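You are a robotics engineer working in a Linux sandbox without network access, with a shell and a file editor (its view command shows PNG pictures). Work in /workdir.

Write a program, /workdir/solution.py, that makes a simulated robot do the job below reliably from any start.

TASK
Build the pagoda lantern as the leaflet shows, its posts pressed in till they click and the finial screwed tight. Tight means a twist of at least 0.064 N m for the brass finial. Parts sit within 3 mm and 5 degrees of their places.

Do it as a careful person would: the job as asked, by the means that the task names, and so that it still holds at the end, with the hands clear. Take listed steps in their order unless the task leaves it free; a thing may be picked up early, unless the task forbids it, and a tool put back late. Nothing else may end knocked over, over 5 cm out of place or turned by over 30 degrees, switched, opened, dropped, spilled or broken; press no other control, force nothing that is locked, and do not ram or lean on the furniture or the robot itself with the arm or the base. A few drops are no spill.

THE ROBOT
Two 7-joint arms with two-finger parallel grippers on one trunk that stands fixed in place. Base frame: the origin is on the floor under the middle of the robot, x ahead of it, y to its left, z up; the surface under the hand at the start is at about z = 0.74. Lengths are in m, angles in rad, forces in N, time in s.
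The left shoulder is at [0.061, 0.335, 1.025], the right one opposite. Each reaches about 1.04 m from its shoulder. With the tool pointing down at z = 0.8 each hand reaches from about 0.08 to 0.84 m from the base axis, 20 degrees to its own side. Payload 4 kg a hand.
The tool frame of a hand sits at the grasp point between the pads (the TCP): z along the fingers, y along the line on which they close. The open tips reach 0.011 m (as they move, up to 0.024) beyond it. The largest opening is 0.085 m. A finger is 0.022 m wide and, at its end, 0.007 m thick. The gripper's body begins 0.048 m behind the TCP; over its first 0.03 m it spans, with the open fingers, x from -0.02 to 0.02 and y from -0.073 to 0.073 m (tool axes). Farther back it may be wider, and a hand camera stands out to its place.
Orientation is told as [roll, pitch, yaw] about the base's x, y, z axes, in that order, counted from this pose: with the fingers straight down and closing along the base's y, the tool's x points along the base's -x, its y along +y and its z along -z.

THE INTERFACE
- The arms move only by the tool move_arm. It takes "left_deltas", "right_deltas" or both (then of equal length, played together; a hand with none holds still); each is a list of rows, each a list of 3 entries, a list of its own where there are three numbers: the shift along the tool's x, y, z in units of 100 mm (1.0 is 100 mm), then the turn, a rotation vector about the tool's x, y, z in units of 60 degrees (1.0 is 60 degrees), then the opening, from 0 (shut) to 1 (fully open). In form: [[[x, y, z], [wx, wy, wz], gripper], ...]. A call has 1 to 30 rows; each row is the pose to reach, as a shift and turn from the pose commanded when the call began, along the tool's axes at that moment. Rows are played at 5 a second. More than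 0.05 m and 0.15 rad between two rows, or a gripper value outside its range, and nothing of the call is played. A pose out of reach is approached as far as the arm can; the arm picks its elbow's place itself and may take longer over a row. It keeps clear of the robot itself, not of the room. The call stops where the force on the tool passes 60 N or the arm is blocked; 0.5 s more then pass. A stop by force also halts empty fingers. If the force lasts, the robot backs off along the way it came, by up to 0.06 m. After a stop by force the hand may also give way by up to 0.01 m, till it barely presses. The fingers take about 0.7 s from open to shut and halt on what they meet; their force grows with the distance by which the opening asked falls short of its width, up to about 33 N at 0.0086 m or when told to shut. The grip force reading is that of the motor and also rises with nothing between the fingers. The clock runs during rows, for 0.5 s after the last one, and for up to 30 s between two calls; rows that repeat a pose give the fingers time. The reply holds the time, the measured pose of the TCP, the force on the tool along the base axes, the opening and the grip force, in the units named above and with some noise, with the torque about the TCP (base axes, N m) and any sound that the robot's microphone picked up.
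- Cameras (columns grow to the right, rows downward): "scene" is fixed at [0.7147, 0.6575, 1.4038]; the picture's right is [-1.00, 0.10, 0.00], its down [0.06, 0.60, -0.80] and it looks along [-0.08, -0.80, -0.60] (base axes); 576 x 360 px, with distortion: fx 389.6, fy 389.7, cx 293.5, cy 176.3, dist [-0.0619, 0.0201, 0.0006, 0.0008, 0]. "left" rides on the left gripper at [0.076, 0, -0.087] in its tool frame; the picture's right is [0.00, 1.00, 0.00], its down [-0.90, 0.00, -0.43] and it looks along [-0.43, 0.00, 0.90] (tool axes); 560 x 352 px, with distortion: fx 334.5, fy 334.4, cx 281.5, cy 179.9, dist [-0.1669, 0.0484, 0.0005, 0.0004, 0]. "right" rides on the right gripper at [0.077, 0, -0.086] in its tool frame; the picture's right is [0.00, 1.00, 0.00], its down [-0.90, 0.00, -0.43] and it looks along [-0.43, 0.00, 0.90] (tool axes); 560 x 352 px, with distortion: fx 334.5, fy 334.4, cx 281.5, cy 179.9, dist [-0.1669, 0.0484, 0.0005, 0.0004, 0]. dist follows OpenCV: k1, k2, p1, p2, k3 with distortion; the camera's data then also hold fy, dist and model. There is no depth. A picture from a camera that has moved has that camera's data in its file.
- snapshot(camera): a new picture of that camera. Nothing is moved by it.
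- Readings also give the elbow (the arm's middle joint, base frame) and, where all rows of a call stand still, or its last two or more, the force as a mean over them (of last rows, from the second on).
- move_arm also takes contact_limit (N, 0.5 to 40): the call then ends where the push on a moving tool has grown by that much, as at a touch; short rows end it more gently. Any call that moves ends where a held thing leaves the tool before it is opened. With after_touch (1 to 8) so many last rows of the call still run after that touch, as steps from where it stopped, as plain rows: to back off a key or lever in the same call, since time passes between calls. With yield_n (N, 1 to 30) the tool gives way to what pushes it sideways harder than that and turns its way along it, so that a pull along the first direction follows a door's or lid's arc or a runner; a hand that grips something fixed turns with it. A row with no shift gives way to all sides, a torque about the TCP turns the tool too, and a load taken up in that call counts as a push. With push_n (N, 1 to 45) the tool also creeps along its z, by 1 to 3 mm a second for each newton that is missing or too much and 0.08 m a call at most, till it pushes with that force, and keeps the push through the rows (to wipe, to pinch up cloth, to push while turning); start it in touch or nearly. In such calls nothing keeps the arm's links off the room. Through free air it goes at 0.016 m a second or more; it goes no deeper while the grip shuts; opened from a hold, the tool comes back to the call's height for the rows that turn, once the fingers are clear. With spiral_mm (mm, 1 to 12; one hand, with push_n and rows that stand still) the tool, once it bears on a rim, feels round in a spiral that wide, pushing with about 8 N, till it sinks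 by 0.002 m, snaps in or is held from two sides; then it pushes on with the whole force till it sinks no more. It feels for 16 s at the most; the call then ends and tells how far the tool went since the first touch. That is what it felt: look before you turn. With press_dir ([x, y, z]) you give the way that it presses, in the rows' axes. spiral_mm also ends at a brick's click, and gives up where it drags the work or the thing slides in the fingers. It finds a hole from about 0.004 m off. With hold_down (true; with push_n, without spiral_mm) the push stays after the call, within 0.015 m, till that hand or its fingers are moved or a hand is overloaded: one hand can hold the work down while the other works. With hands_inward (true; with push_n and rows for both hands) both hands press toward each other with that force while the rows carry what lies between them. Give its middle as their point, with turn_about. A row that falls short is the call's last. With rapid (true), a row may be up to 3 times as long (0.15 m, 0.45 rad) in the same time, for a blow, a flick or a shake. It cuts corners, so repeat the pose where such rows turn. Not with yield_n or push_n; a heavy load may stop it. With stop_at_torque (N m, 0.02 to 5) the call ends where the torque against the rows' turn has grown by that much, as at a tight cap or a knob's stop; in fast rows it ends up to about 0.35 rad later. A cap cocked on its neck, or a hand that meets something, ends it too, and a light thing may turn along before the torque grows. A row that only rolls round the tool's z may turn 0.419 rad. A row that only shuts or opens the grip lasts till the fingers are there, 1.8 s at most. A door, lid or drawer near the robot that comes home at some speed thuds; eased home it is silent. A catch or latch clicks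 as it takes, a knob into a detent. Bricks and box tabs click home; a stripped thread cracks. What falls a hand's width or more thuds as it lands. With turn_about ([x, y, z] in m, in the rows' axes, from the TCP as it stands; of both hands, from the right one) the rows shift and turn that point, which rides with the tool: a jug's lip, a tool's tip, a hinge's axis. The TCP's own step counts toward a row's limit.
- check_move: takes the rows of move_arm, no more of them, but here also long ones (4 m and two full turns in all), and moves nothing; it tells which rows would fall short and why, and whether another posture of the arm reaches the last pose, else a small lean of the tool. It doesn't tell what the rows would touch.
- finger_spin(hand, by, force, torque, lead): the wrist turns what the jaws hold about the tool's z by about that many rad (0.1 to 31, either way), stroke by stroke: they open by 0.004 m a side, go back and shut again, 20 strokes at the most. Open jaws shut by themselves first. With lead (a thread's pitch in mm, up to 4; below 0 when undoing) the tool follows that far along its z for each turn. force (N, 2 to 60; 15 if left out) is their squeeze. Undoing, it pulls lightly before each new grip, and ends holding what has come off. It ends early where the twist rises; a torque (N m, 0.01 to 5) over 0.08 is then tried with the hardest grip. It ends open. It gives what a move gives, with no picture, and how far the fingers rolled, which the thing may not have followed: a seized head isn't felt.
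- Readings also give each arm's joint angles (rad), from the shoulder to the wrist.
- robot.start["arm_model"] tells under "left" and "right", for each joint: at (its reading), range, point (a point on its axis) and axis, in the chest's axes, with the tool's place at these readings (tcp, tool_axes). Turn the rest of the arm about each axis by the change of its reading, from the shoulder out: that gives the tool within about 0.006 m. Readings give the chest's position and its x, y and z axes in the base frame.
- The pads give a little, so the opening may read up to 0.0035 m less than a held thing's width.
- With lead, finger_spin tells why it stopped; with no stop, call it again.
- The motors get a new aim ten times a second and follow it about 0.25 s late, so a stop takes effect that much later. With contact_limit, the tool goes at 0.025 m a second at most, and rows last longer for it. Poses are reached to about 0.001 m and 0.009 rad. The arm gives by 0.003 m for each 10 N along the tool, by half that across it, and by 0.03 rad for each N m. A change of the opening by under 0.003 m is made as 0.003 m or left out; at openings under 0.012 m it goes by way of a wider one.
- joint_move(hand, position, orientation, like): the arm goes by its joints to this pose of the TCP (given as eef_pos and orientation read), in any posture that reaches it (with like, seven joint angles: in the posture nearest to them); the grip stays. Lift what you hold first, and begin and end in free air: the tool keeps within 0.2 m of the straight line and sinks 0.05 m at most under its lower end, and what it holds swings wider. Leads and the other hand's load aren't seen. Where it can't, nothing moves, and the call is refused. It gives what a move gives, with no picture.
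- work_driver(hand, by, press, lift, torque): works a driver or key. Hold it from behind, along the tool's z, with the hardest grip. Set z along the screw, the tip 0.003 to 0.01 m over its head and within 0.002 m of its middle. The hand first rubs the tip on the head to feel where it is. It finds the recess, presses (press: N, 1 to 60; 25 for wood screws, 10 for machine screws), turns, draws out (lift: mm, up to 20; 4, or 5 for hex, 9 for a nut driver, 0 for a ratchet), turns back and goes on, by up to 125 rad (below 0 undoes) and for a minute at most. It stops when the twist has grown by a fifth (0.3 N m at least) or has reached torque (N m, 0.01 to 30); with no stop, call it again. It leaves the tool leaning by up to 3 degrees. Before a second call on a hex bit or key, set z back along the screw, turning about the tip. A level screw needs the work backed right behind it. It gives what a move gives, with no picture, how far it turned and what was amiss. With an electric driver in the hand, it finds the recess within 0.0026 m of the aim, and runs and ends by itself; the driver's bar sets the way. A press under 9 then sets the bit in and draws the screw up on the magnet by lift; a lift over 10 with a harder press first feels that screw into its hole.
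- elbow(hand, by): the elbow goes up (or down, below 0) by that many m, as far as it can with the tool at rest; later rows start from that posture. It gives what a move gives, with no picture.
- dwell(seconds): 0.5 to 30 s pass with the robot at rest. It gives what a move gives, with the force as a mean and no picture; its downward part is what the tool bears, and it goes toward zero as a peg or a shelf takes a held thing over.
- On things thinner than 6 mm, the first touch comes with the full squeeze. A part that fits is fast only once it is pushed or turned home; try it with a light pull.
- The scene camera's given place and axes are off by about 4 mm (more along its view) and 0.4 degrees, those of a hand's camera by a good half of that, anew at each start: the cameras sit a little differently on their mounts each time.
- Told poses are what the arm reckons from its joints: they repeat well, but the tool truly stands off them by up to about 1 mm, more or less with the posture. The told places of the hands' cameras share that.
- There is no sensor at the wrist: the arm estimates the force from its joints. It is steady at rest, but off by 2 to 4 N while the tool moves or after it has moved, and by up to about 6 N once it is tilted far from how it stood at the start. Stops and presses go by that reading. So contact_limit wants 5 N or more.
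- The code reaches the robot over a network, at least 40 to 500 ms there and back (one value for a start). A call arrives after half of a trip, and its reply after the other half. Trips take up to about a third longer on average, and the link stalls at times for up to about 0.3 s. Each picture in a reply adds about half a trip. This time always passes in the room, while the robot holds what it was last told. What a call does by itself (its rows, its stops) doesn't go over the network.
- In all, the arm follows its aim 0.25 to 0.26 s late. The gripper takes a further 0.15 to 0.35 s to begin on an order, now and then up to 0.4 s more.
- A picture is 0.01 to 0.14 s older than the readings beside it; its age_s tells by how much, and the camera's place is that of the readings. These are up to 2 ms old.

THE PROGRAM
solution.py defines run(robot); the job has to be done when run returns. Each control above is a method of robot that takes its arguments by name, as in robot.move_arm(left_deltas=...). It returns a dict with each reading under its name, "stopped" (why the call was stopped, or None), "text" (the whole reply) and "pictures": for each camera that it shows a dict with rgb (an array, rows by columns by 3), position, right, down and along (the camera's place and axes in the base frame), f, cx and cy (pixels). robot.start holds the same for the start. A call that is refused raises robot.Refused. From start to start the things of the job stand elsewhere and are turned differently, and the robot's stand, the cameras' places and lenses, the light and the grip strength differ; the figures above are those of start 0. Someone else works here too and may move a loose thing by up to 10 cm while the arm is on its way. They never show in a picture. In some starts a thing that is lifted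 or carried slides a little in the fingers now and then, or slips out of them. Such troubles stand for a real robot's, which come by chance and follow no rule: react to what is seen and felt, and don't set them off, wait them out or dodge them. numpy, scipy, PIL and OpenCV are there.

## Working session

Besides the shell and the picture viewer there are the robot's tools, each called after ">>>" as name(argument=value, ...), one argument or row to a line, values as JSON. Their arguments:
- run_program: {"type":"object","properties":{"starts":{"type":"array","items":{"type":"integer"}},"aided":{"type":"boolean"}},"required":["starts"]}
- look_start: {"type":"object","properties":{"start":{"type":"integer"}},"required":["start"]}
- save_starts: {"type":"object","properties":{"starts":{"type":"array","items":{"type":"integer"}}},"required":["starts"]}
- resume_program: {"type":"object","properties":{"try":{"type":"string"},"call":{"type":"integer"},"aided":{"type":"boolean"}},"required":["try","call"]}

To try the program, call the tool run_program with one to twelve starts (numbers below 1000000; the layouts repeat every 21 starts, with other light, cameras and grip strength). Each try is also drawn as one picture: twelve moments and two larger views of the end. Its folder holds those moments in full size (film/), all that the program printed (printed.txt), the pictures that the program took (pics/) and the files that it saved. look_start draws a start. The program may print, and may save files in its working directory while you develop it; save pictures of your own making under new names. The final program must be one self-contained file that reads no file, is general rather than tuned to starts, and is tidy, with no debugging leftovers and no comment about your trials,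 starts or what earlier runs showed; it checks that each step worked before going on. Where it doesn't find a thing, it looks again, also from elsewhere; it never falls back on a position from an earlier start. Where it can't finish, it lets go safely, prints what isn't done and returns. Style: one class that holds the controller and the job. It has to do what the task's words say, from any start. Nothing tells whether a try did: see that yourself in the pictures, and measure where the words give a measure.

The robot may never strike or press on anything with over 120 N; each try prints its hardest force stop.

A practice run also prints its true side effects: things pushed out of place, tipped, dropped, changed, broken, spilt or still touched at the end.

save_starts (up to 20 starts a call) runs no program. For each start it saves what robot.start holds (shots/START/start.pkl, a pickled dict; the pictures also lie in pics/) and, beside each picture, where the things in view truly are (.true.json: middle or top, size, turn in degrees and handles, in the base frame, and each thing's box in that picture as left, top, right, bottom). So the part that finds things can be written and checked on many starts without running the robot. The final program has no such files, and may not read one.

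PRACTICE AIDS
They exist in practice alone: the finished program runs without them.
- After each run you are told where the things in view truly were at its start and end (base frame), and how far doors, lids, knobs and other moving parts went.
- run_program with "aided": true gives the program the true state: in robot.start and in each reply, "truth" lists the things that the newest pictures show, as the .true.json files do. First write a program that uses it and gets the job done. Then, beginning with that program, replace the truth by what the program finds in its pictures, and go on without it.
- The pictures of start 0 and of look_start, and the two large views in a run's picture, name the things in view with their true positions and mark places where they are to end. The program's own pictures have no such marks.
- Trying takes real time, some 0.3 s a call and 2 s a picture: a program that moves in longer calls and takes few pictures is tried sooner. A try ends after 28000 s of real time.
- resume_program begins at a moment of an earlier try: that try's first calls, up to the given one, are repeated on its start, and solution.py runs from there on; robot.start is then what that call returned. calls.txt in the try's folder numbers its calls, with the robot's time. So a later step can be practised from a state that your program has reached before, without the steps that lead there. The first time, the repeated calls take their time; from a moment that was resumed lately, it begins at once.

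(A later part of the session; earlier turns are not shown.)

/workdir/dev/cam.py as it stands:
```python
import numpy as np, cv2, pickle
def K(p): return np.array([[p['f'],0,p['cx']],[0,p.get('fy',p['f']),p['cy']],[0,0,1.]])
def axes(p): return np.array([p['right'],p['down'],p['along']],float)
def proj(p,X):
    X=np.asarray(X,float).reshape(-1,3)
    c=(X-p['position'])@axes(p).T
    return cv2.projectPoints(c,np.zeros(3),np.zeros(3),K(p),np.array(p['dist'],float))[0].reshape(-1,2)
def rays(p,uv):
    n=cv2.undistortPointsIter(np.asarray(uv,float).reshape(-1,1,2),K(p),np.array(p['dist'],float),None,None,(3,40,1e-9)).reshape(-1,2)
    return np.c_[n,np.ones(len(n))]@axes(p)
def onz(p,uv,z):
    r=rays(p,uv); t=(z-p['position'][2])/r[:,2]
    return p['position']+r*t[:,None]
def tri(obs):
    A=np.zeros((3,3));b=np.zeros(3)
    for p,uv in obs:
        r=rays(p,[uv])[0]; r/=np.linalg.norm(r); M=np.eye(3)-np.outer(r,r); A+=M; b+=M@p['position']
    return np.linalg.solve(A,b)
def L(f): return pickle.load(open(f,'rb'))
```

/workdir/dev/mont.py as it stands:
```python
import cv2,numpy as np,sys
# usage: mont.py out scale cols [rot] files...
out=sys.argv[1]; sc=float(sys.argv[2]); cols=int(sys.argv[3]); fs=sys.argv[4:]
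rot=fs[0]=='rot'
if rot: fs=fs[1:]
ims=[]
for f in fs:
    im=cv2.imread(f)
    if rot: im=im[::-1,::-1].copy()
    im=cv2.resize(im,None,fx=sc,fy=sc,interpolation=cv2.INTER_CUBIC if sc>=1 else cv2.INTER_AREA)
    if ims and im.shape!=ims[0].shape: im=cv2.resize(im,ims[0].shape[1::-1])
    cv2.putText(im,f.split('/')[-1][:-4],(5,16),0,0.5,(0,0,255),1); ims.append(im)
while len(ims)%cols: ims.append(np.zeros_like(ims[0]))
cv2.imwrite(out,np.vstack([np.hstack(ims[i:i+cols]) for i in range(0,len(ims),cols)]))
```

View /workdir/view/a.png

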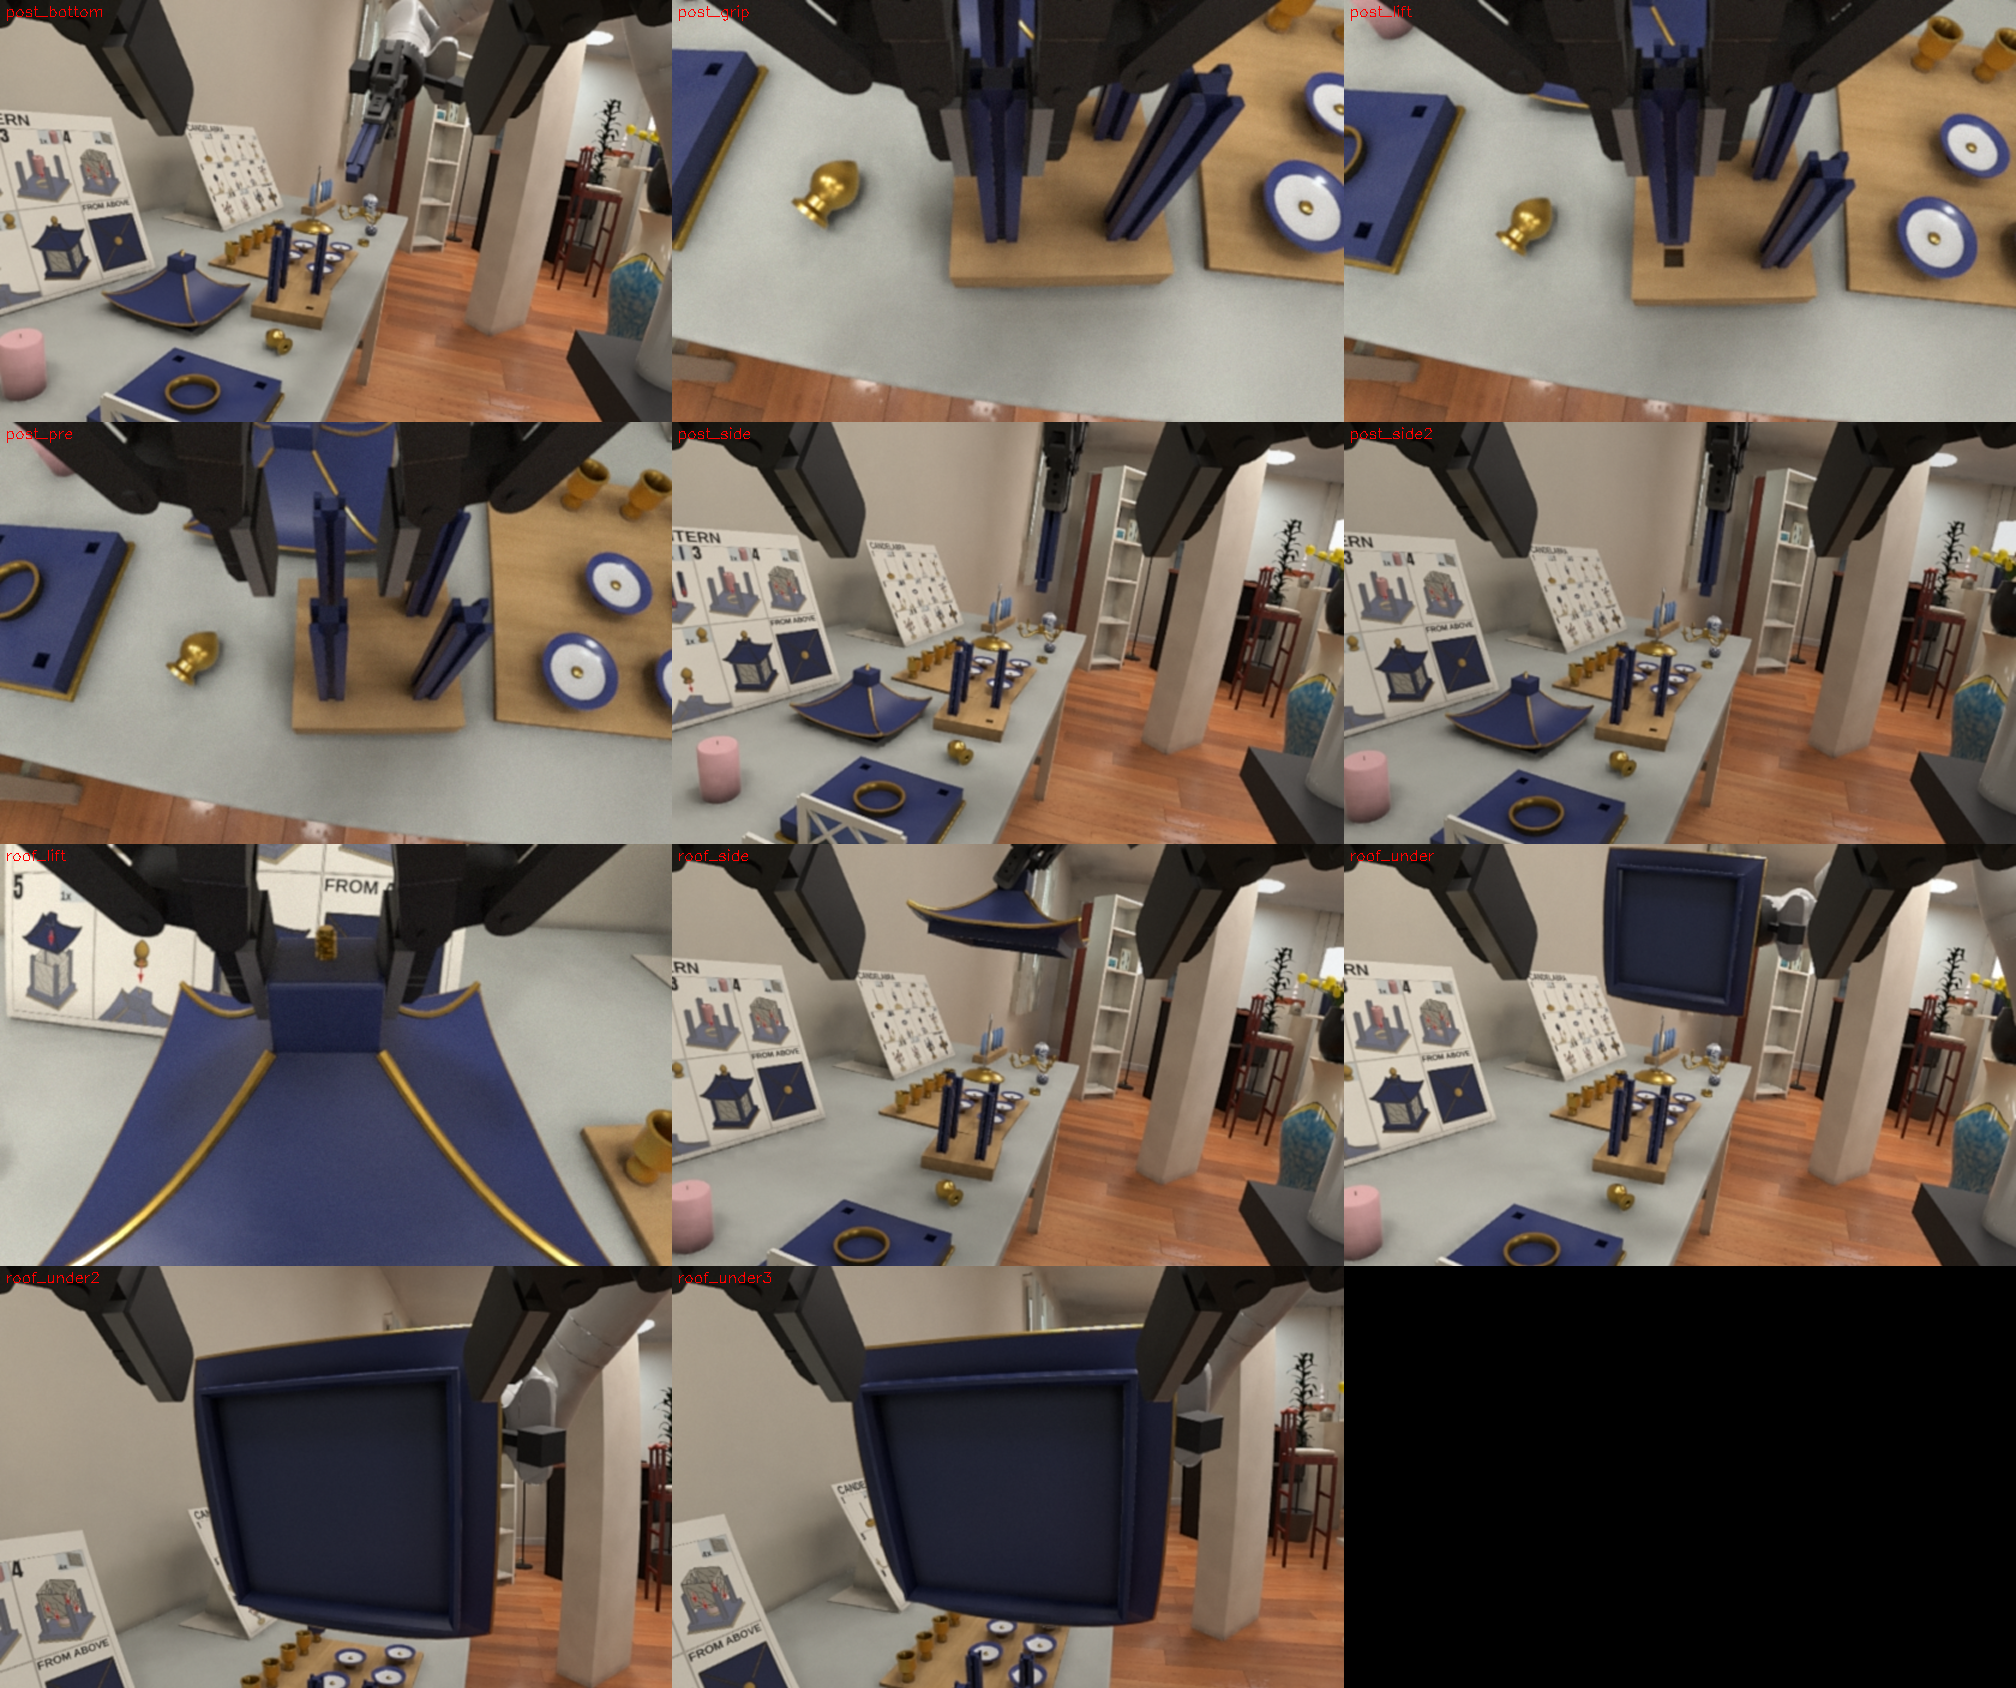

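```bash
cd /workdir; cat > dev/base.py <<'E'
import numpy as np, cv2, pickle
from scipy.spatial.transform import Rotation as Rot
DOWN = np.diag([-1.0, 1.0, -1.0])
def rot(v): return cv2.Rodrigues(np.asarray(v,float))[0]
def rv(R): return Rot.from_matrix(R).as_rotvec()
def rpy(r=0,p=0,y=0): return Rot.from_euler('xyz',[r,p,y]).as_matrix() @ DOWN
def tool(az,lean=0.0):
    """camera side toward azimuth az; fingers lean toward the camera side"""
    return rot([0,0,az])@rot([0,-lean,0])@np.diag([1.,-1,-1])
class Kin:
    def __init__(s,m,chest,axes):
        A=np.array(axes,float).T
        s.q0=np.array(m['at']); s.lim=np.array(m['range'])
        s.pt=np.array(m['point'])@A.T+chest; s.ax=np.array(m['axis'])@A.T; s.ax/=np.linalg.norm(s.ax,axis=1)[:,None]
        s.tcp=A@m['tcp']+chest; s.R=A@np.array(m['tool_axes']).T
    def fk(s,q):
        R=np.eye(3);t=np.zeros(3);P=[];A=[]
        for i in range(7):
            P.append(R@s.pt[i]+t);A.append(R@s.ax[i])
            r=rot(s.ax[i]*(q[i]-s.q0[i])); t=t+R@(s.pt[i]-r@s.pt[i]); R=R@r
        return R@s.tcp+t,R@s.R,np.array(P),np.array(A)
    def ik(s,p,R,q,j3=-0.3):
        q=np.array(q,float)
        for _ in range(60):
            pp,RR,P,A=s.fk(q)
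            e=np.r_[p-pp,0.3*rv(R@RR.T)]
            J=np.c_[np.cross(A,pp-P),0.3*A].T
            Jp=J.T@np.linalg.inv(J@J.T+1e-4*np.eye(6))
            n=np.zeros(7); n[2]=j3-q[2]
            dq=Jp@e+(np.eye(7)-Jp@J)@n
            q+=dq*min(1,0.3/np.abs(dq).max()); q[3]=max(q[3],0.1)
        q[6]=(q[6]+np.pi)%(2*np.pi)-np.pi
        return q,np.linalg.norm(e)
class B:
    def __init__(s, robot):
        s.r=robot; s.last=robot.start; s.grip={'left':1.0,'right':1.0}; s.n=0
        s.truth=robot.start.get('truth')
        s.cmd={h:s.pose(h) for h in s.grip}
        if 'arm_model' in robot.start:
            s.kin={h:Kin(robot.start['arm_model'][h],np.array(robot.start['chest position']),robot.start['chest axes']) for h in s.grip}
    def pose(s,h):
        return np.array(s.last[h+'_eef_pos']), rpy(*s.last[h+'_orientation'])
    def rows(s,h,p,R,g,step=0.045,astep=0.14):
        p0,R0=s.cmd[h]
        d=R0.T@(np.array(p)-p0); w=rv(R0.T@R)
        n=max(1,int(np.ceil(max(np.linalg.norm(d)/step,np.linalg.norm(w)/astep))))
        return [[list(d*k/n*10),list(w*k/n/(np.pi/3)),g] for k in range(1,n+1)]
    def go(s,h,p,R=None,g=None,step=0.045,astep=0.14,extra=0,**kw):
        if g is not None: s.grip[h]=g
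        if R is None: R=s.cmd[h][1]
        if p is None: p=s.cmd[h][0]
        while True:
            rows=s.rows(h,p,R,s.grip[h],step,astep)
            rows+= [rows[-1]]*extra
            s.last=s.r.move_arm(**{h+'_deltas':rows[:30]},**kw)
            row=rows[:30][-1]; p0,R0=s.cmd[h]
            s.cmd[h]=(p0+R0@row[0]/10,R0@rot(np.array(row[1])*np.pi/3))
            if s.last['stopped'] or 'push_n' in kw or np.linalg.norm(s.cmd[h][0]-s.pose(h)[0])>0.006: s.cmd[h]=s.pose(h)
            if len(rows)<=30 or s.last['stopped']: break
        return s.last
    def jgo(s,h,p,R):
        q,e=s.kin[h].ik(np.array(p),R,[0.3,0.7,-0.3,1.2,0.2,1.2,0])
        s.last=s.r.joint_move(hand=h,position=list(map(float,p)),orientation=list(Rot.from_matrix(R@DOWN).as_euler('xyz')),like=list(q))
        s.cmd[h]=(np.array(p,float),R); print('ik',q.round(2),e)
    def snap(s,h,name):
        r=s.r.snapshot(camera=h)
        pic=r['pictures'][h]
        pickle.dump({'pic':pic,'hand':h,'last':{k:v for k,v in s.last.items() if k!='pictures'},'truth':r.get('truth')},open(name+'.pkl','wb'))
        cv2.imwrite(name+'.png',pic['rgb'][:,:,::-1])
        if r.get('truth'): s.truth=r['truth']
        return pic
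    def aim(s,h,target,dist,R,name,off=0.15):
        along=R@np.array([-0.43,0,0.9])+off*(R@np.array([0.9,0,0.43]))
        p=np.array(target)-dist*along-R@np.array([0.076,0,-0.087])
        s.go(h,p,R,extra=1); s.rep(h,name); s.snap(h,name)
    def thing(s,name): return [t for t in s.truth if t['name']==name]
    def rep(b,h,tag):
        l=b.last; p,R=b.pose(h)
        print(tag,l['time_s'],l[h+'_eef_pos'],'err',((p-b.cmd[h][0])*1e3).round(1),(rv(R@b.cmd[h][1].T)*1e3).round(0),'F',l[h+'_contact_force'],'op',l[h+'_opening'],l[h+'_grip_force'],'q',np.round(l[h+'_joint angles'],2).tolist(),l['stopped'] or '',[x for x in l['text'].split('\n') if not x.startswith(('left_','right_','left j','right j','chest','time'))] or '')
E
cat > dev/e1.py <<'E'
def run(robot):
    b=B(robot)
    c=np.array(b.thing('lantern plinth')[0]['centre'])+[0,0,0.007]
    b.jgo('right',[0.5,-0.45,1.05],tool(0,0.2)); b.rep('right','j')
    b.jgo('left',[0.55,0.15,1.05],tool(0,0.2)); b.rep('left','j')
    for h,sg in (('left',1),('right',-1)):
        b.go(h,[0.55,0.1*sg,1.0],tool(0,0.2))
        for k,(az,ln,d) in enumerate([(0,0.3,0.3),(0,0.3,0.2),(0,0.6,0.22),(0,0,0.2),(-0.8,0.3,0.22),(-1.57,0.2,0.22),(-2.6,0,0.22),(-1.2,0.2,0.25),(0.3,0.2,0.22),(1.2,-0.1,0.22),(1.9,-0.2,0.22),(0.5,0.1,0.22)]):
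            b.aim(h,c,d,tool(az*sg,ln),f'cal_{h}{k:02d}')
        b.go(h,[0.55,0.1*sg,1.0],tool(0,0.2))
        b.go(h,[0.5,0.45*sg,1.05],tool(0,0.2))
    h='left'
    p=np.array([0.62,0.0,0.9]); R=tool(0,0)
    b.go(h,[0.55,0.1,1.0],R)
    b.go(h,p,R); b.rep(h,'at')
    b.go(h,p,R); b.rep(h,'again')
    b.last=robot.dwell(seconds=2); b.rep(h,'dwell')
    for d in [(0.0005,0,0),(0.0005,0,0),(0.0005,0,0),(-0.0005,0,0),(-0.0005,0,0),(-0.001,0,0),(0,0.001,0),(0,-0.001,0),(0,0,-0.005),(0,0,-0.005),(0,0,-0.02),(0,0,0.005),(0,0,-0.005)]:
        p=p+d; b.go(h,p,R); b.rep(h,str(d))
E
cat dev/base.py dev/e1.py > solution.py
```

```text
(no output)
```

>>> run_program(
  starts=[1],
  aided=true,
)

```text
start 1: the program ran to its end; ended at 109 s after 73 calls; force stops 0; side effects: none; picture: runs/007_start1/film.png
truly, at the start (base frame, m): lantern plinth middle [0.616, 0.011, 0.756], turned -88.0 degrees; fretwork pane middle [0.569, 0.318, 0.793], turned 2.0 degrees; fretwork pane middle [0.571, 0.268, 0.793], turned 2.0 degrees; fretwork pane middle [0.573, 0.218, 0.793], turned 2.0 degrees; fretwork pane middle [0.575, 0.168, 0.793], turned 2.0 degrees; pink votive middle [0.756, 0.002, 0.77], turned 48.0 degrees; pagoda roof middle [0.788, -0.195, 0.784], turned -101.0 degrees; grooved post middle [0.562, -0.141, 0.808], turned -65.0 degrees; grooved post middle [0.587, -0.195, 0.808], turned -65.0 degrees; grooved post middle [0.642, -0.169, 0.808], turned -65.0 degrees; grooved post middle [0.616, -0.115, 0.808], turned -65.0 degrees; brass finial middle [0.68, 0.157, 0.754], turned 174.0 degrees; pane block middle [0.572, 0.243, 0.753], turned -88.0 degrees; post block middle [0.602, -0.155, 0.751], turned -65.0 degrees; drip pan middle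 [0.61, -0.388, 0.765], turned -90.0 degrees; drip pan middle [0.61, -0.475, 0.765], turned -90.0 degrees
truly, at the end (base frame, m): lantern plinth middle [0.616, 0.011, 0.756], turned -88.0 degrees; fretwork pane middle [0.569, 0.318, 0.793], turned 2.0 degrees; fretwork pane middle [0.571, 0.268, 0.793], turned 2.0 degrees; fretwork pane middle [0.575, 0.168, 0.793], turned 2.0 degrees; pink votive middle [0.756, 0.002, 0.77], turned 48.0 degrees; pagoda roof middle [0.788, -0.195, 0.784], turned -101.0 degrees; grooved post middle [0.562, -0.141, 0.808], turned -65.0 degrees; grooved post middle [0.587, -0.195, 0.808], turned -65.0 degrees; grooved post middle [0.642, -0.169, 0.808], turned -65.0 degrees; grooved post middle [0.616, -0.115, 0.808], turned -65.0 degrees; post block middle [0.602, -0.155, 0.751], turned -65.0 degrees; pane block middle [0.572, 0.243, 0.753], turned -88.0 degrees; drip pan middle [0.61, -0.475, 0.765], turned -90.0 degrees; drip pan middle [0.61, -0.388, 0.765], turned -90.0 degrees; drip pan middle [0.61, -0.562, 0.765], turned -90.0 degrees; drip pan middle [0.688, -0.431, 0.765], turned -90.0 degrees
0.0004, 0.9] err [ 0.1 -0.4  0. ] [ 3.  2. -0.] F [-0.6, 1.4, -1.5] op 0.0851 0.1 q [0.44, 0.97, -0.25, 0.8, 0.21, 1.4, -0.63]  
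again 94.7 [0.6202, 0.0001, 0.9] err [0.2 0.1 0. ] [ 1.  2. -0.] F [-0.9, 1.4, -1.3] op 0.0851 0.0 q [0.44, 0.97, -0.26, 0.81, 0.21, 1.39, -0.63]  
dwell 97.3 [0.6202, 0.0001, 0.9] err [0.2 0.1 0. ] [1. 2. 2.] F [-0.8, 1.3, -1.2] op 0.0851 0.1 q [0.44, 0.97, -0.26, 0.81, 0.21, 1.39, -0.63]  
(0.0005, 0, 0) 98.2 [0.6202, 0.0001, 0.9] err [-0.3  0.1  0. ] [ 1.  2. -0.] F [-0.9, 1.3, -1.4] op 0.0851 0.0 q [0.44, 0.97, -0.26, 0.81, 0.21, 1.39, -0.63]  
(0.0005, 0, 0) 99.0 [0.6211, -0.0006, 0.8998] err [ 0.1 -0.6 -0.2] [1. 2. 2.] F [-0.4, 1.3, -1.0] op 0.0851 0.1 q [0.44, 0.97, -0.25, 0.8, 0.21, 1.39, -0.63]  
(0.0005, 0, 0) 99.9 [0.6216, 0.0007, 0.8998] err [ 0.1  0.7 -0.2] [1. 2. 2.] F [-0.3, 1.1, -0.7] op 0.0851 0.0 q [0.44, 0.97, -0.25, 0.8, 0.21, 1.39, -0.63]  
(-0.0005, 0, 0) 100.8 [0.6216, 0.0005, 0.8999] err [ 0.6  0.5 -0.1] [1. 0. 2.] F [-0.2, 1.3, -0.7] op 0.0851 0.0 q [0.44, 0.97, -0.25, 0.8, 0.21, 1.39, -0.63]  
(-0.0005, 0, 0) 101.6 [0.6216, 0.0005, 0.8998] err [ 1.1  0.5 -0.2] [1. 2. 2.] F [-0.3, 1.1, -0.7] op 0.0851 0.1 q [0.44, 0.97, -0.25, 0.8, 0.21, 1.39, -0.63]  
(-0.001, 0, 0) 102.5 [0.62, -0.0, 0.8999] err [ 0.5  0.  -0.1] [1. 0. 2.] F [0.1, 0.6, -0.5] op 0.0851 0.0 q [0.44, 0.96, -0.25, 0.81, 0.21, 1.39, -0.63]  
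(0, 0.001, 0) 103.3 [0.6198, 0.0016, 0.8998] err [ 0.3  0.6 -0.2] [1. 0. 2.] F [-0.8, 0.1, -1.0] op 0.0851 0.0 q [0.44, 0.96, -0.25, 0.82, 0.21, 1.39, -0.63]  
(0, -0.001, 0) 104.2 [0.6191, 0.0003, 0.9] err [-0.4  0.3  0. ] [1. 0. 2.] F [-0.7, 0.4, -1.0] op 0.0851 0.0 q [0.44, 0.96, -0.25, 0.81, 0.21, 1.39, -0.63]  
(0, 0, -0.005) 105.1 [0.6197, 0.0004, 0.8947] err [ 0.2  0.4 -0.3] [1. 2. 2.] F [1.9, 0.5, -0.5] op 0.0851 0.1 q [0.44, 0.97, -0.25, 0.82, 0.21, 1.37, -0.63]  
(0, 0, -0.005) 105.9 [0.6195, 0.0004, 0.8891] err [ 0.   0.4 -0.9] [1. 2. 2.] F [1.2, 0.7, -0.5] op 0.0851 0.0 q [0.44, 0.97, -0.25, 0.83, 0.21, 1.36, -0.63]  
(0, 0, -0.02) 106.9 [0.6195, 0.0001, 0.8696] err [ 0.   0.1 -0.4] [1. 2. 2.] F [-0.7, 0.7, -0.7] op 0.0851 0.1 q [0.44, 0.99, -0.25, 0.86, 0.22, 1.31, -0.64]  
(0, 0, 0.005) 107.8 [0.62, -0.0001, 0.8746] err [ 0.5 -0.1 -0.4] [1. 2. 2.] F [-0.3, 0.6, -1.2] op 0.0851 0.0 q [0.44, 0.98, -0.25, 0.85, 0.21, 1.33, -0.64]  
(0, 0, -0.005) 108.6 [0.6192, 0.0003, 0.8696] err [-0.3  0.3 -0.4] [ 1.  2. -0.] F [-1.4, 0.0, -0.8] op 0.0851 0.1 q [0.44, 0.99, -0.25, 0.86, 0.21, 1.31, -0.64]
```

```bash
cd /workdir; R=$(ls -d runs/*|tail -1); head -30 $R/printed.txt; python3 dev/mont.py view/a.png 0.7 4 $R/cal_*.png
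```

```text
ik [-0.54  0.24 -0.3   1.6   0.02  1.12  0.25] 3.260455401234923e-16
j 7.0 [0.5, -0.4505, 1.0503] err [ 0.  -0.5  0.3] [-1.  1.  1.] F [-0.2, 0.2, -0.5] op 0.0851 0.1 q [-0.55, 0.24, -0.3, 1.6, 0.02, 1.12, 0.26]  
ik [ 0.2   0.4  -0.3   1.38  0.22  1.2  -0.53] 1.7157086858298317e-16
j 17.0 [0.5503, 0.1501, 1.0499] err [ 0.3  0.1 -0.1] [-0. -4. -1.] F [-0.4, 1.1, -1.0] op 0.0851 0.1 q [0.2, 0.4, -0.3, 1.38, 0.22, 1.2, -0.53]  
cal_left00 19.5 [0.5681, 0.0103, 0.9597] err [-0.  -0.7 -0.3] [3. 0. 2.] F [-1.4, -2.5, -1.0] op 0.0851 0.1 q [0.53, 0.61, -0.22, 1.36, 0.38, 0.99, -0.88]  
cal_left01 21.2 [0.5685, 0.0113, 0.8588] err [ 0.   0.3 -0.3] [ 3. -0.  0.] F [-2.9, -1.3, -0.9] op 0.0851 0.1 q [0.56, 0.72, -0.16, 1.5, 0.44, 0.74, -0.97]  
cal_left02 22.9 [0.5363, 0.0108, 0.8603] err [ 0.1 -0.2  0.2] [-3.  3. -1.] F [-2.2, -1.9, -3.7] op 0.0851 0.0 q [1.05, 0.64, 0.36, 1.87, 0.74, 0.31, -1.48]  
cal_left03 25.2 [0.5983, 0.0108, 0.8683] err [-0.7 -0.2 -0.6] [-4.  2.  0.] F [0.2, 1.4, -0.5] op 0.0851 0.0 q [0.42, 0.92, -0.27, 1.01, 0.22, 1.24, -0.66]  
cal_left04 27.7 [0.5823, 0.0449, 0.8797] err [-0.5 -0.2  0.4] [4. 0. 1.] F [-1.1, -0.8, -2.3] op 0.0851 0.0 q [0.14, 0.72, -0.52, 1.53, 0.39, 0.7, 0.04]  
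cal_left05 30.0 [0.6161, 0.0468, 0.8835] err [0.1 0.  0. ] [-1. -2.  1.] F [-1.9, 0.7, -1.7] op 0.0851 0.0 q [0.05, 0.95, -0.76, 1.13, 0.47, 1.15, 0.87]  
cal_left06 32.7 [0.6253, 0.0166, 0.8879] err [-0.2 -0.1 -0.3] [ 1.  3. -1.] F [-0.7, 2.1, -0.2] op 0.0851 0.0 q [0.24, 1.08, -0.85, 0.84, 0.72, 1.46, 1.77]  
cal_left07 36.0 [0.6044, 0.0418, 0.9139] err [0.3 0.2 0.3] [-2.  3. -0.] F [0.6, 2.4, -2.9] op 0.0851 0.1 q [0.08, 0.84, -0.71, 1.22, 0.44, 1.09, 0.47]  
cal_left08 39.3 [0.5818, 0.0004, 0.8834] err [-0.  -0.  -0.1] [-4. -0. -0.] F [-0.8, -0.9, 0.0] op 0.0851 0.1 q [0.56, 0.79, -0.15, 1.24, 0.32, 1.02, -1.12]  
cal_left09 41.8 [0.6172, 0.0128, 0.8883] err [ 0.7  0.4 -0.4] [ 4. -1.  2.] F [-1.2, -0.1, -1.4] op 0.0851 0.1 q [0.44, 0.92, -0.06, 0.92, -0.04, 1.3, -1.67]  
cal_left10 44.1 [0.6116, 0.0239, 0.8889] err [ 0.1 -0.3  1. ] [-3. -1.  3.] F [-0.5, 0.5, -0.4] op 0.0851 0.1 q [0.45, 0.79, 0.04, 1.2, -0.2, 1.02, -2.23]  
cal_left11 47.4 [0.5954, -0.0003, 0.8862] err [ 0.1 -0.  -0.3] [-3.  1. -5.] F [-1.1, 0.9, -2.7] op 0.0851 0.2 q [0.53, 0.86, -0.14, 1.05, 0.21, 1.19, -1.19]  
cal_right00 56.0 [0.568, 0.0114, 0.9595] err [-0.1  0.4 -0.5] [ 0.  3. -1.] F [-0.3, -0.9, -0.2] op 0.0851 0.1 q [0.53, 0.64, -0.27, 1.3, 0.42, 1.03, -0.92]  
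cal_right01 57.7 [0.5679, 0.0111, 0.8587] err [-0.6  0.1 -0.4] [ 0.  3. -0.] F [1.2, -0.5, 2.7] op 0.0851 0.0 q [0.55, 0.75, -0.24, 1.44, 0.51, 0.79, -1.03]  
cal_right02 59.6 [0.536, 0.0105, 0.86] err [-0.2 -0.5 -0.1] [ 2. -1.  1.] F [-0.5, 0.1, -0.4] op 0.0851 0.0 q [1.04, 0.66, 0.29, 1.81, 0.78, 0.37, -1.53]  
cal_right03 61.8 [0.5992, 0.0105, 0.8687] err [ 0.2 -0.5 -0.2] [ 2.  2. -1.] F [0.1, -0.1, 1.0] op 0.0851 0.2 q [0.44, 0.96, -0.32, 0.94, 0.27, 1.28, -0.7]  
cal_right04 64.3 [0.5828, -0.0232, 0.8802] err [-0.  -0.1  0.9] [ 1. -3.  1.] F [0.4, 0.2, 0.0] op 0.0851 0.1 q [0.16, 0.74, -0.55, 1.5, 0.44, 0.72, -0.03]  
cal_right05 66.7 [0.616, -0.0248, 0.8832] err [ 0.  -0.  -0.3] [3. 1. 3.] F [-0.3, 0.0, 0.0] op 0.0851 0.0 q [0.08, 0.98, -0.8, 1.08, 0.5, 1.18, 0.83]  
cal_right06 69.4 [0.6256, 0.0054, 0.8881] err [ 0.1  0.1 -0.1] [-1.  3. -1.] F [0.0, 1.1, 0.5] op 0.0851 0.0 q [0.28, 1.11, -0.87, 0.76, 0.75, 1.5, 1.76]  
cal_right07 72.7 [0.6045, -0.0196, 0.9138] err [ 0.4 -0.   0.2] [-3.  1.  1.] F [1.0, 0.5, -0.3] op 0.0851 0.1 q [0.11, 0.87, -0.74, 1.17, 0.48, 1.12, 0.42]  
cal_right08 76.2 [0.5816, 0.0222, 0.8837] err [-0.2  0.6  0.2] [ 6.  1. -5.] F [0.8, -0.9, 0.6] op 0.0851 0.0 q [0.57, 0.82, -0.2, 1.17, 0.36, 1.07, -1.17]  
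cal_right09 78.6 [0.6167, 0.0099, 0.8883] err [ 0.2  0.3 -0.4] [ 1.  5. -0.] F [0.9, -0.2, -1.0] op 0.0851 0.0 q [0.45, 0.96, -0.12, 0.85, 0.0, 1.33, -1.72]  
cal_right10 81.0 [0.6115, -0.002, 0.8882] err [0.  0.2 0.3] [ 4. -1. -4.] F [0.1, 1.0, 0.9] op 0.0851 0.1 q [0.46, 0.82, -0.02, 1.16, -0.15, 1.03, -2.31]  
cal_right11 84.3 [0.5957, 0.0228, 0.8869] err [0.4 0.5 0.4] [ 2. -0. -0.] F [0.7, 0.0, 0.4] op 0.0851 0.0 q [0.54, 0.91, -0.21, 0.98, 0.27, 1.24, -1.25]  
at 93.8 [0.6201, -0.0004, 0.9] err [ 0.1 -0.4  0. ] [ 3.  2. -0.] F [-0.6, 1.4, -1.5] op 0.0851 0.1 q [0.44, 0.97, -0.25, 0.8, 0.21, 1.4, -0.63]  
again 94.7 [0.6202, 0.0001, 0.9] err [0.2 0.1 0. ] [ 1.  2. -0.] F [-0.9, 1.4, -1.3] op 0.0851 0.0 q [0.44, 0.97, -0.26, 0.81, 0.21, 1.39, -0.63]  
```

View /workdir/view/a.png

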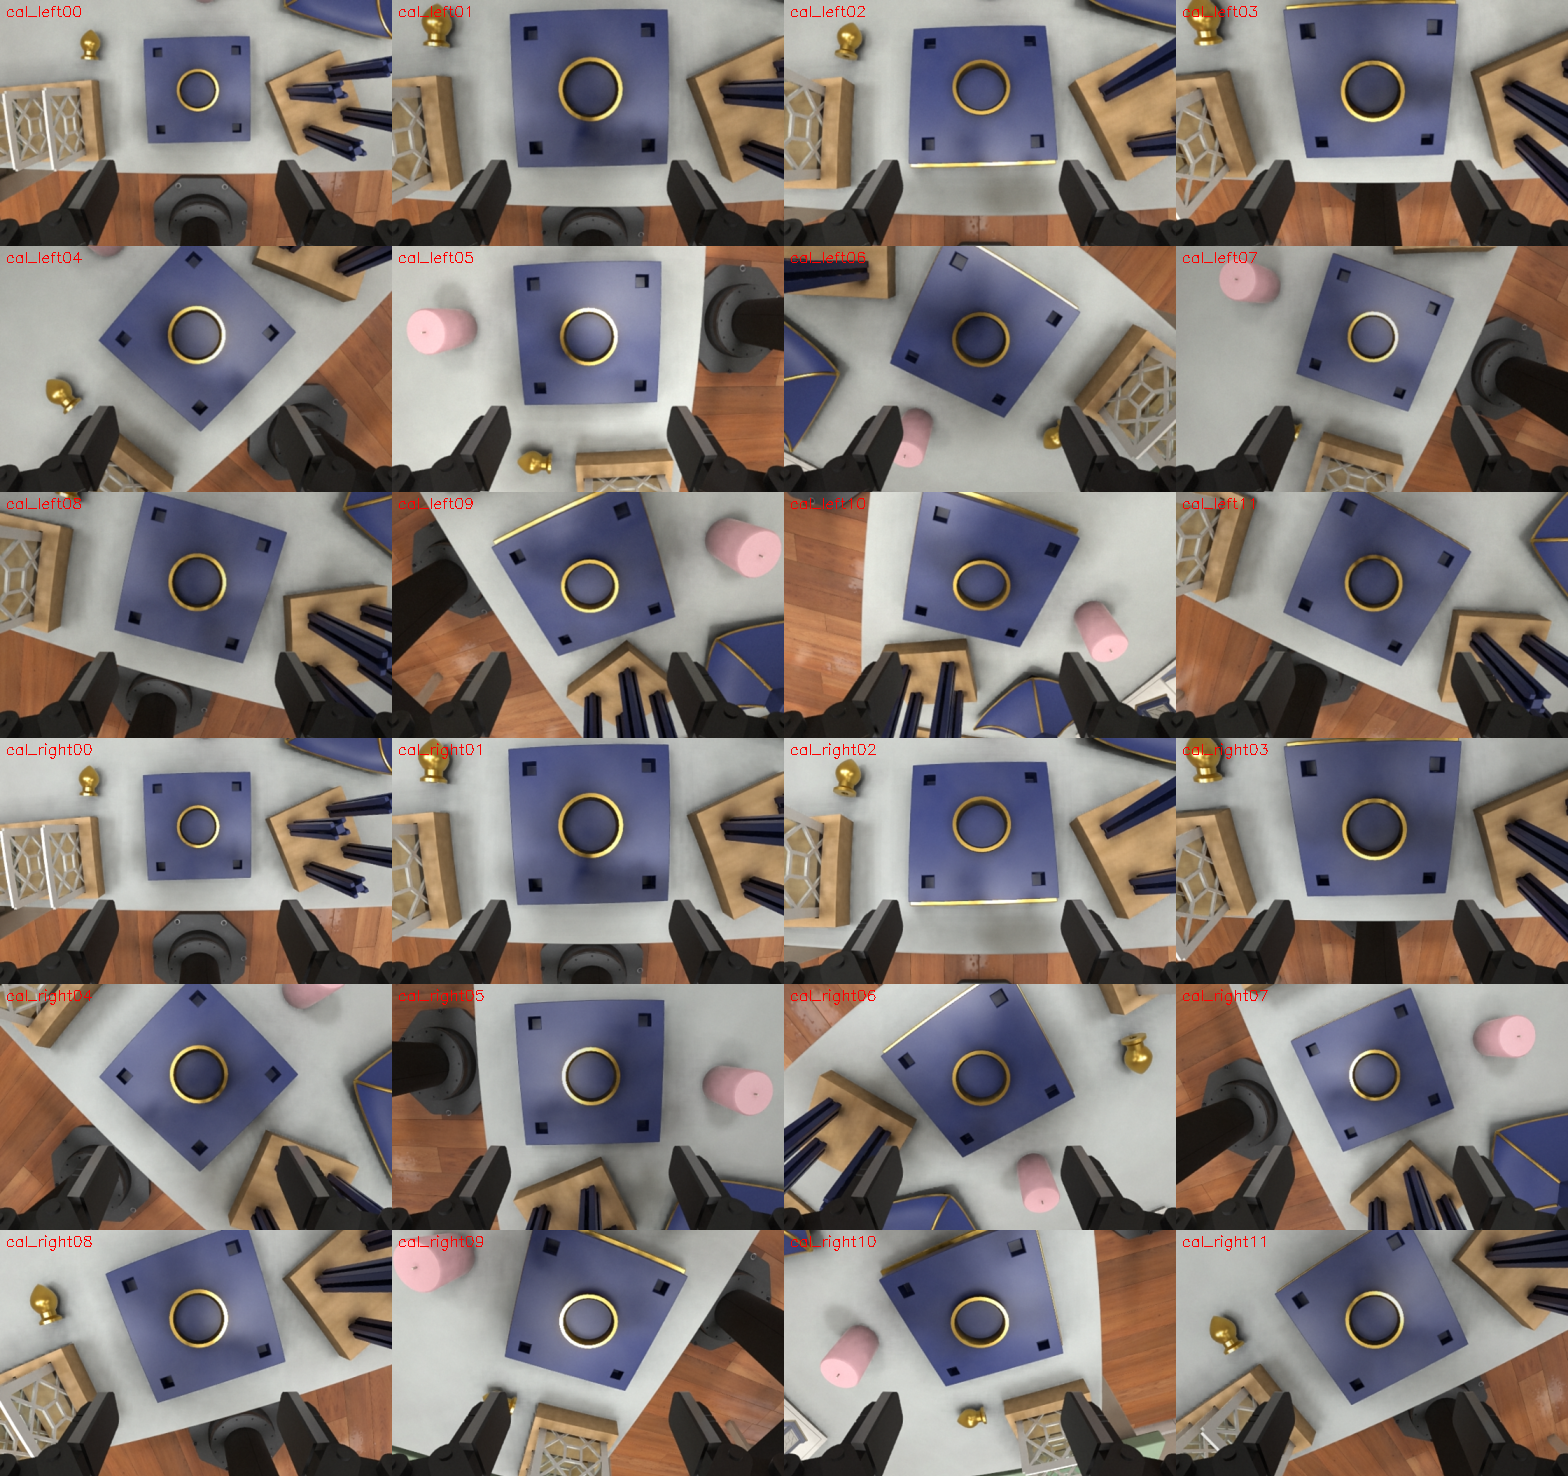

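```bash
cd /workdir; cat > dev/fit1.py <<'E'
import sys,glob; sys.path.insert(0,'dev')
from cam import *
from base import rpy,rot,rv
from scipy.optimize import least_squares
from scipy.ndimage import map_coordinates, gaussian_filter1d
def pj(p,pos,A,X):
    c=(X-pos)@A.T; x=c[:,0]/c[:,2]; y=c[:,1]/c[:,2]; k1,k2,p1,p2,k3=p['dist']; r=x*x+y*y; g=1+r*(k1+r*(k2+r*k3))
    return np.c_[p['f']*(x*g+2*p1*x*y+p2*(r+2*x*x))+p['cx'],p['fy']*(y*g+p1*(r+2*y*y)+2*p2*x*y)+p['cy']]
def square(h,z,n,c=(0,0),m=0.85):
    t=np.linspace(-m,m,n)*h; P=[];N=[]
    for k in range(4):
        R=rot([0,0,k*np.pi/2]); P.append(np.c_[np.full(n,h),t,np.full(n,z)]@R.T+[*c,0]); N.append(np.tile(R[:,0],(n,1)))
    return np.vstack(P),np.vstack(N)
def circ(r,z,n):
    a=np.arange(n)*2*np.pi/n; N=np.c_[np.cos(a),np.sin(a),0*a]; return N*r+[0,0,z],N
def model(g):
    h,sp,sh,ro,ri,rz=g
    parts=[square(h,0,16)]+[square(sh,0,3,(a*sp,b*sp),0.5) for a in(-1,1) for b in(-1,1)]+[circ(ro,rz,32),circ(ri,rz,32)]
    kind=np.concatenate([np.full(len(p[0]),k) for k,p in zip([0,1,1,1,1,2,3],parts)])
    return np.vstack([p[0] for p in parts]),np.vstack([p[1] for p in parts]),kind
def cam(v,m):
    p=v['pic']; A=axes(p); U,_,V=np.linalg.svd(A); A=U@V
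    return p['position']+m[:3]@A, rot(m[3:]).T@A
def measure(v,pos,A,P,N,kind,W):
    p=v['pic']; im=p['rgb'].astype(float)
    uv=pj(p,pos,A,P); T=np.cross([0,0,1],N); t=pj(p,pos,A,P+1e-4*T)-uv; t/=np.linalg.norm(t,axis=1)[:,None]
    n=np.c_[t[:,1],-t[:,0]]; n*=np.sign(((pj(p,pos,A,P+1e-4*N)-uv)*n).sum(1))[:,None]
    s=np.arange(-W-2,W+2.01,0.25)
    pr=0
    for o in(-1,0,1):
        q=uv[:,None]+n[:,None]*s[None,:,None]+o*t[:,None]
        pr=pr+np.stack([map_coordinates(im[...,c],[q[...,1],q[...,0]],order=1,mode='nearest') for c in range(3)],-1)/3
    d=gaussian_filter1d(pr,2.4,axis=1,order=1)*4
    g=np.where(kind[:,None]==3,-1,1)*np.where(kind[:,None]==2,-1,1)*(d[...,0]+d[...,1])
    g=np.where(kind[:,None]==3,-g,g); g=np.where(kind[:,None]==1,d[...,2]*2,g)
    g=g[:,8:-8]; ss=s[8:-8]; k=np.clip(g.argmax(1),1,len(ss)-2); i=np.arange(len(k))
    a,b,c=g[i,k-1],g[i,k],g[i,k+1]; off=ss[k]+0.25*0.5*(a-c)/(a-2*b+c-1e-9)
    ok=(b>12)&(np.abs(off)<W-0.3)&(uv>4).all(1)&(uv<[555,347]).all(1)
    return uv+n*off[:,None],n,ok
if __name__=='__main__':
  R=sys.argv[1]
  for h in('left','right'):
    V=[L(f) for f in sorted(glob.glob(f'{R}/cal_{h}*.pkl'))]
    t=[t for t in V[0]['truth'] if t['name']=='lantern plinth'][0]
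    x=np.r_[t['centre'][:2],0.762,np.radians(t['yaw']),0,0,np.zeros(6),0.068,0.05,0.005,0.025,0.0215,0.011]
    def world(x):
        P,N,k=model(x[12:18]); Rw=rot([x[4],x[5],0])@rot([0,0,x[3]]); return P@Rw.T+x[:3],N@Rw.T,k
    for W in(8,5,3,2,2):
        P,N,k=world(x); M=[measure(v,*cam(v,x[6:12]),P,N,k,W) for v in V]
        def res(x,split=False):
            P=world(x)[0]; r=[((pj(v['pic'],*cam(v,x[6:12]),P)-m[0])*m[1]).sum(1)[m[2]] for v,m in zip(V,M)]
            return r if split else np.concatenate(r)
        x=least_squares(res,x,loss='cauchy',f_scale=0.5,x_scale=1e-3).x
    print(h,'pose',x[:6].round(5),'\n mount',(x[6:12]*1e3).round(2),'\n geo',(x[12:]*1e3).round(2))
    print(' rms',[np.round(np.median(np.abs(r)),2).item() for r in res(x,True)])
    P=world(x)[0]
    for v,m in zip(V,M):
        f=lambda d:((pj(v['pic'],*cam(v,x[6:12]),(P-x[:3])@rot([0,0,d[3]]).T+x[:3]+d[:3])-m[0])*m[1]).sum(1)[m[2]]
        o=least_squares(f,np.zeros(4),loss='cauchy',f_scale=0.5,x_scale=1e-3); print('  ',(o.x*1e3).round(2),np.median(np.abs(o.fun)).round(3),m[2].sum())
    v=V[0]; p,Rt=np.array(v['last'][h+'_eef_pos']),rpy(*v['last'][h+'_orientation'])
    print(' told mount',Rt.T@(v['pic']['position']-p), (axes(v['pic'])@Rt).round(4))
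E
python3 dev/fit1.py runs/007_start1; python3 -c "
import cv2
a=cv2.imread('runs/007_start1/cal_left01.png')[0:150,160:410]; b=cv2.imread('runs/007_start1/cal_left00.png')[80:230,330:560]
import numpy as np
cv2.imwrite('view/a.png',cv2.resize(np.hstack([a,b]),None,fx=4,fy=4,interpolation=cv2.INTER_NEAREST))"
```

```text
left pose [ 6.16480e-01  1.04700e-02  7.63790e-01 -1.54555e+00  3.10000e-04
  6.60000e-04] 
 mount [ 0.38  1.04 -0.52  1.08 -1.39  0.52] 
 geo [67.91 49.86  5.94 26.06 22.7   9.46]
 rms [0.11, 0.15, 0.45, 0.13, 0.26, 0.21, 0.16, 0.34, 0.18, 0.13, 0.17, 0.12]
   [0.03 0.13 0.05 0.05] 0.083 176
   [-0.02 -0.12  0.06  0.28] 0.116 176
   [ 0.14 -0.44 -0.13 -0.62] 0.104 176
   [0.04 0.06 0.11 1.01] 0.113 176
   [ 0.04 -0.28 -0.1  -0.14] 0.112 172
   [ 0.12  0.2   0.04 -0.03] 0.154 176
   [ 0.03 -0.16  0.19 -0.69] 0.153 172
   [-0.21  0.25  0.08 -0.57] 0.132 176
   [-0.09  0.13  0.11 -0.04] 0.098 175
   [ 0.05  0.17  0.25 -0.47] 0.17 172
   [-0.06  0.05 -0.06 -0.32] 0.124 165
   [-0.04 -0.   -0.27  0.41] 0.111 165
 told mount [ 0.07557704  0.00031431 -0.08663621] [[-2.700e-03  1.000e+00  9.000e-04]
 [-9.027e-01 -2.100e-03 -4.303e-01]
 [-4.303e-01 -1.900e-03  9.027e-01]]
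right pose [ 6.16760e-01  1.04100e-02  7.63680e-01 -1.54736e+00  9.30000e-04
  4.50000e-04] 
 mount [ 0.12 -0.58  1.86 -5.33 -0.43  2.2 ] 
 geo [67.9  49.89  5.98 26.04 22.74  9.4 ]
 rms [0.14, 0.11, 0.26, 0.15, 0.11, 0.19, 0.26, 0.12, 0.1, 0.18, 0.12, 0.16]
   [ 0.01 -0.1   0.22  0.06] 0.11 176
   [ 0.02 -0.01 -0.03 -0.07] 0.103 176
   [-0.06  0.26  0.1   1.15] 0.11 176
   [ 0.04 -0.1   0.16 -0.46] 0.103 167
   [ 0.05  0.   -0.16  0.36] 0.104 171
   [ 0.07  0.1  -0.24 -0.28] 0.102 176
   [ 0.12 -0.32 -0.33  0.26] 0.11 171
   [ 0.04 -0.02 -0.16 -0.02] 0.102 176
   [0.01 0.07 0.1  0.06] 0.103 172
   [-0.05 -0.19  0.21 -0.41] 0.146 170
   [ 0.03  0.01 -0.14  0.25] 0.097 160
   [-0.1   0.06  0.1   0.14] 0.122 165
 told mount [ 0.07559687  0.00037226 -0.08708923] [[-1.500e-03  1.000e+00  6.000e-04]
 [-9.024e-01 -1.100e-03 -4.309e-01]
 [-4.309e-01 -1.100e-03  9.024e-01]]
```

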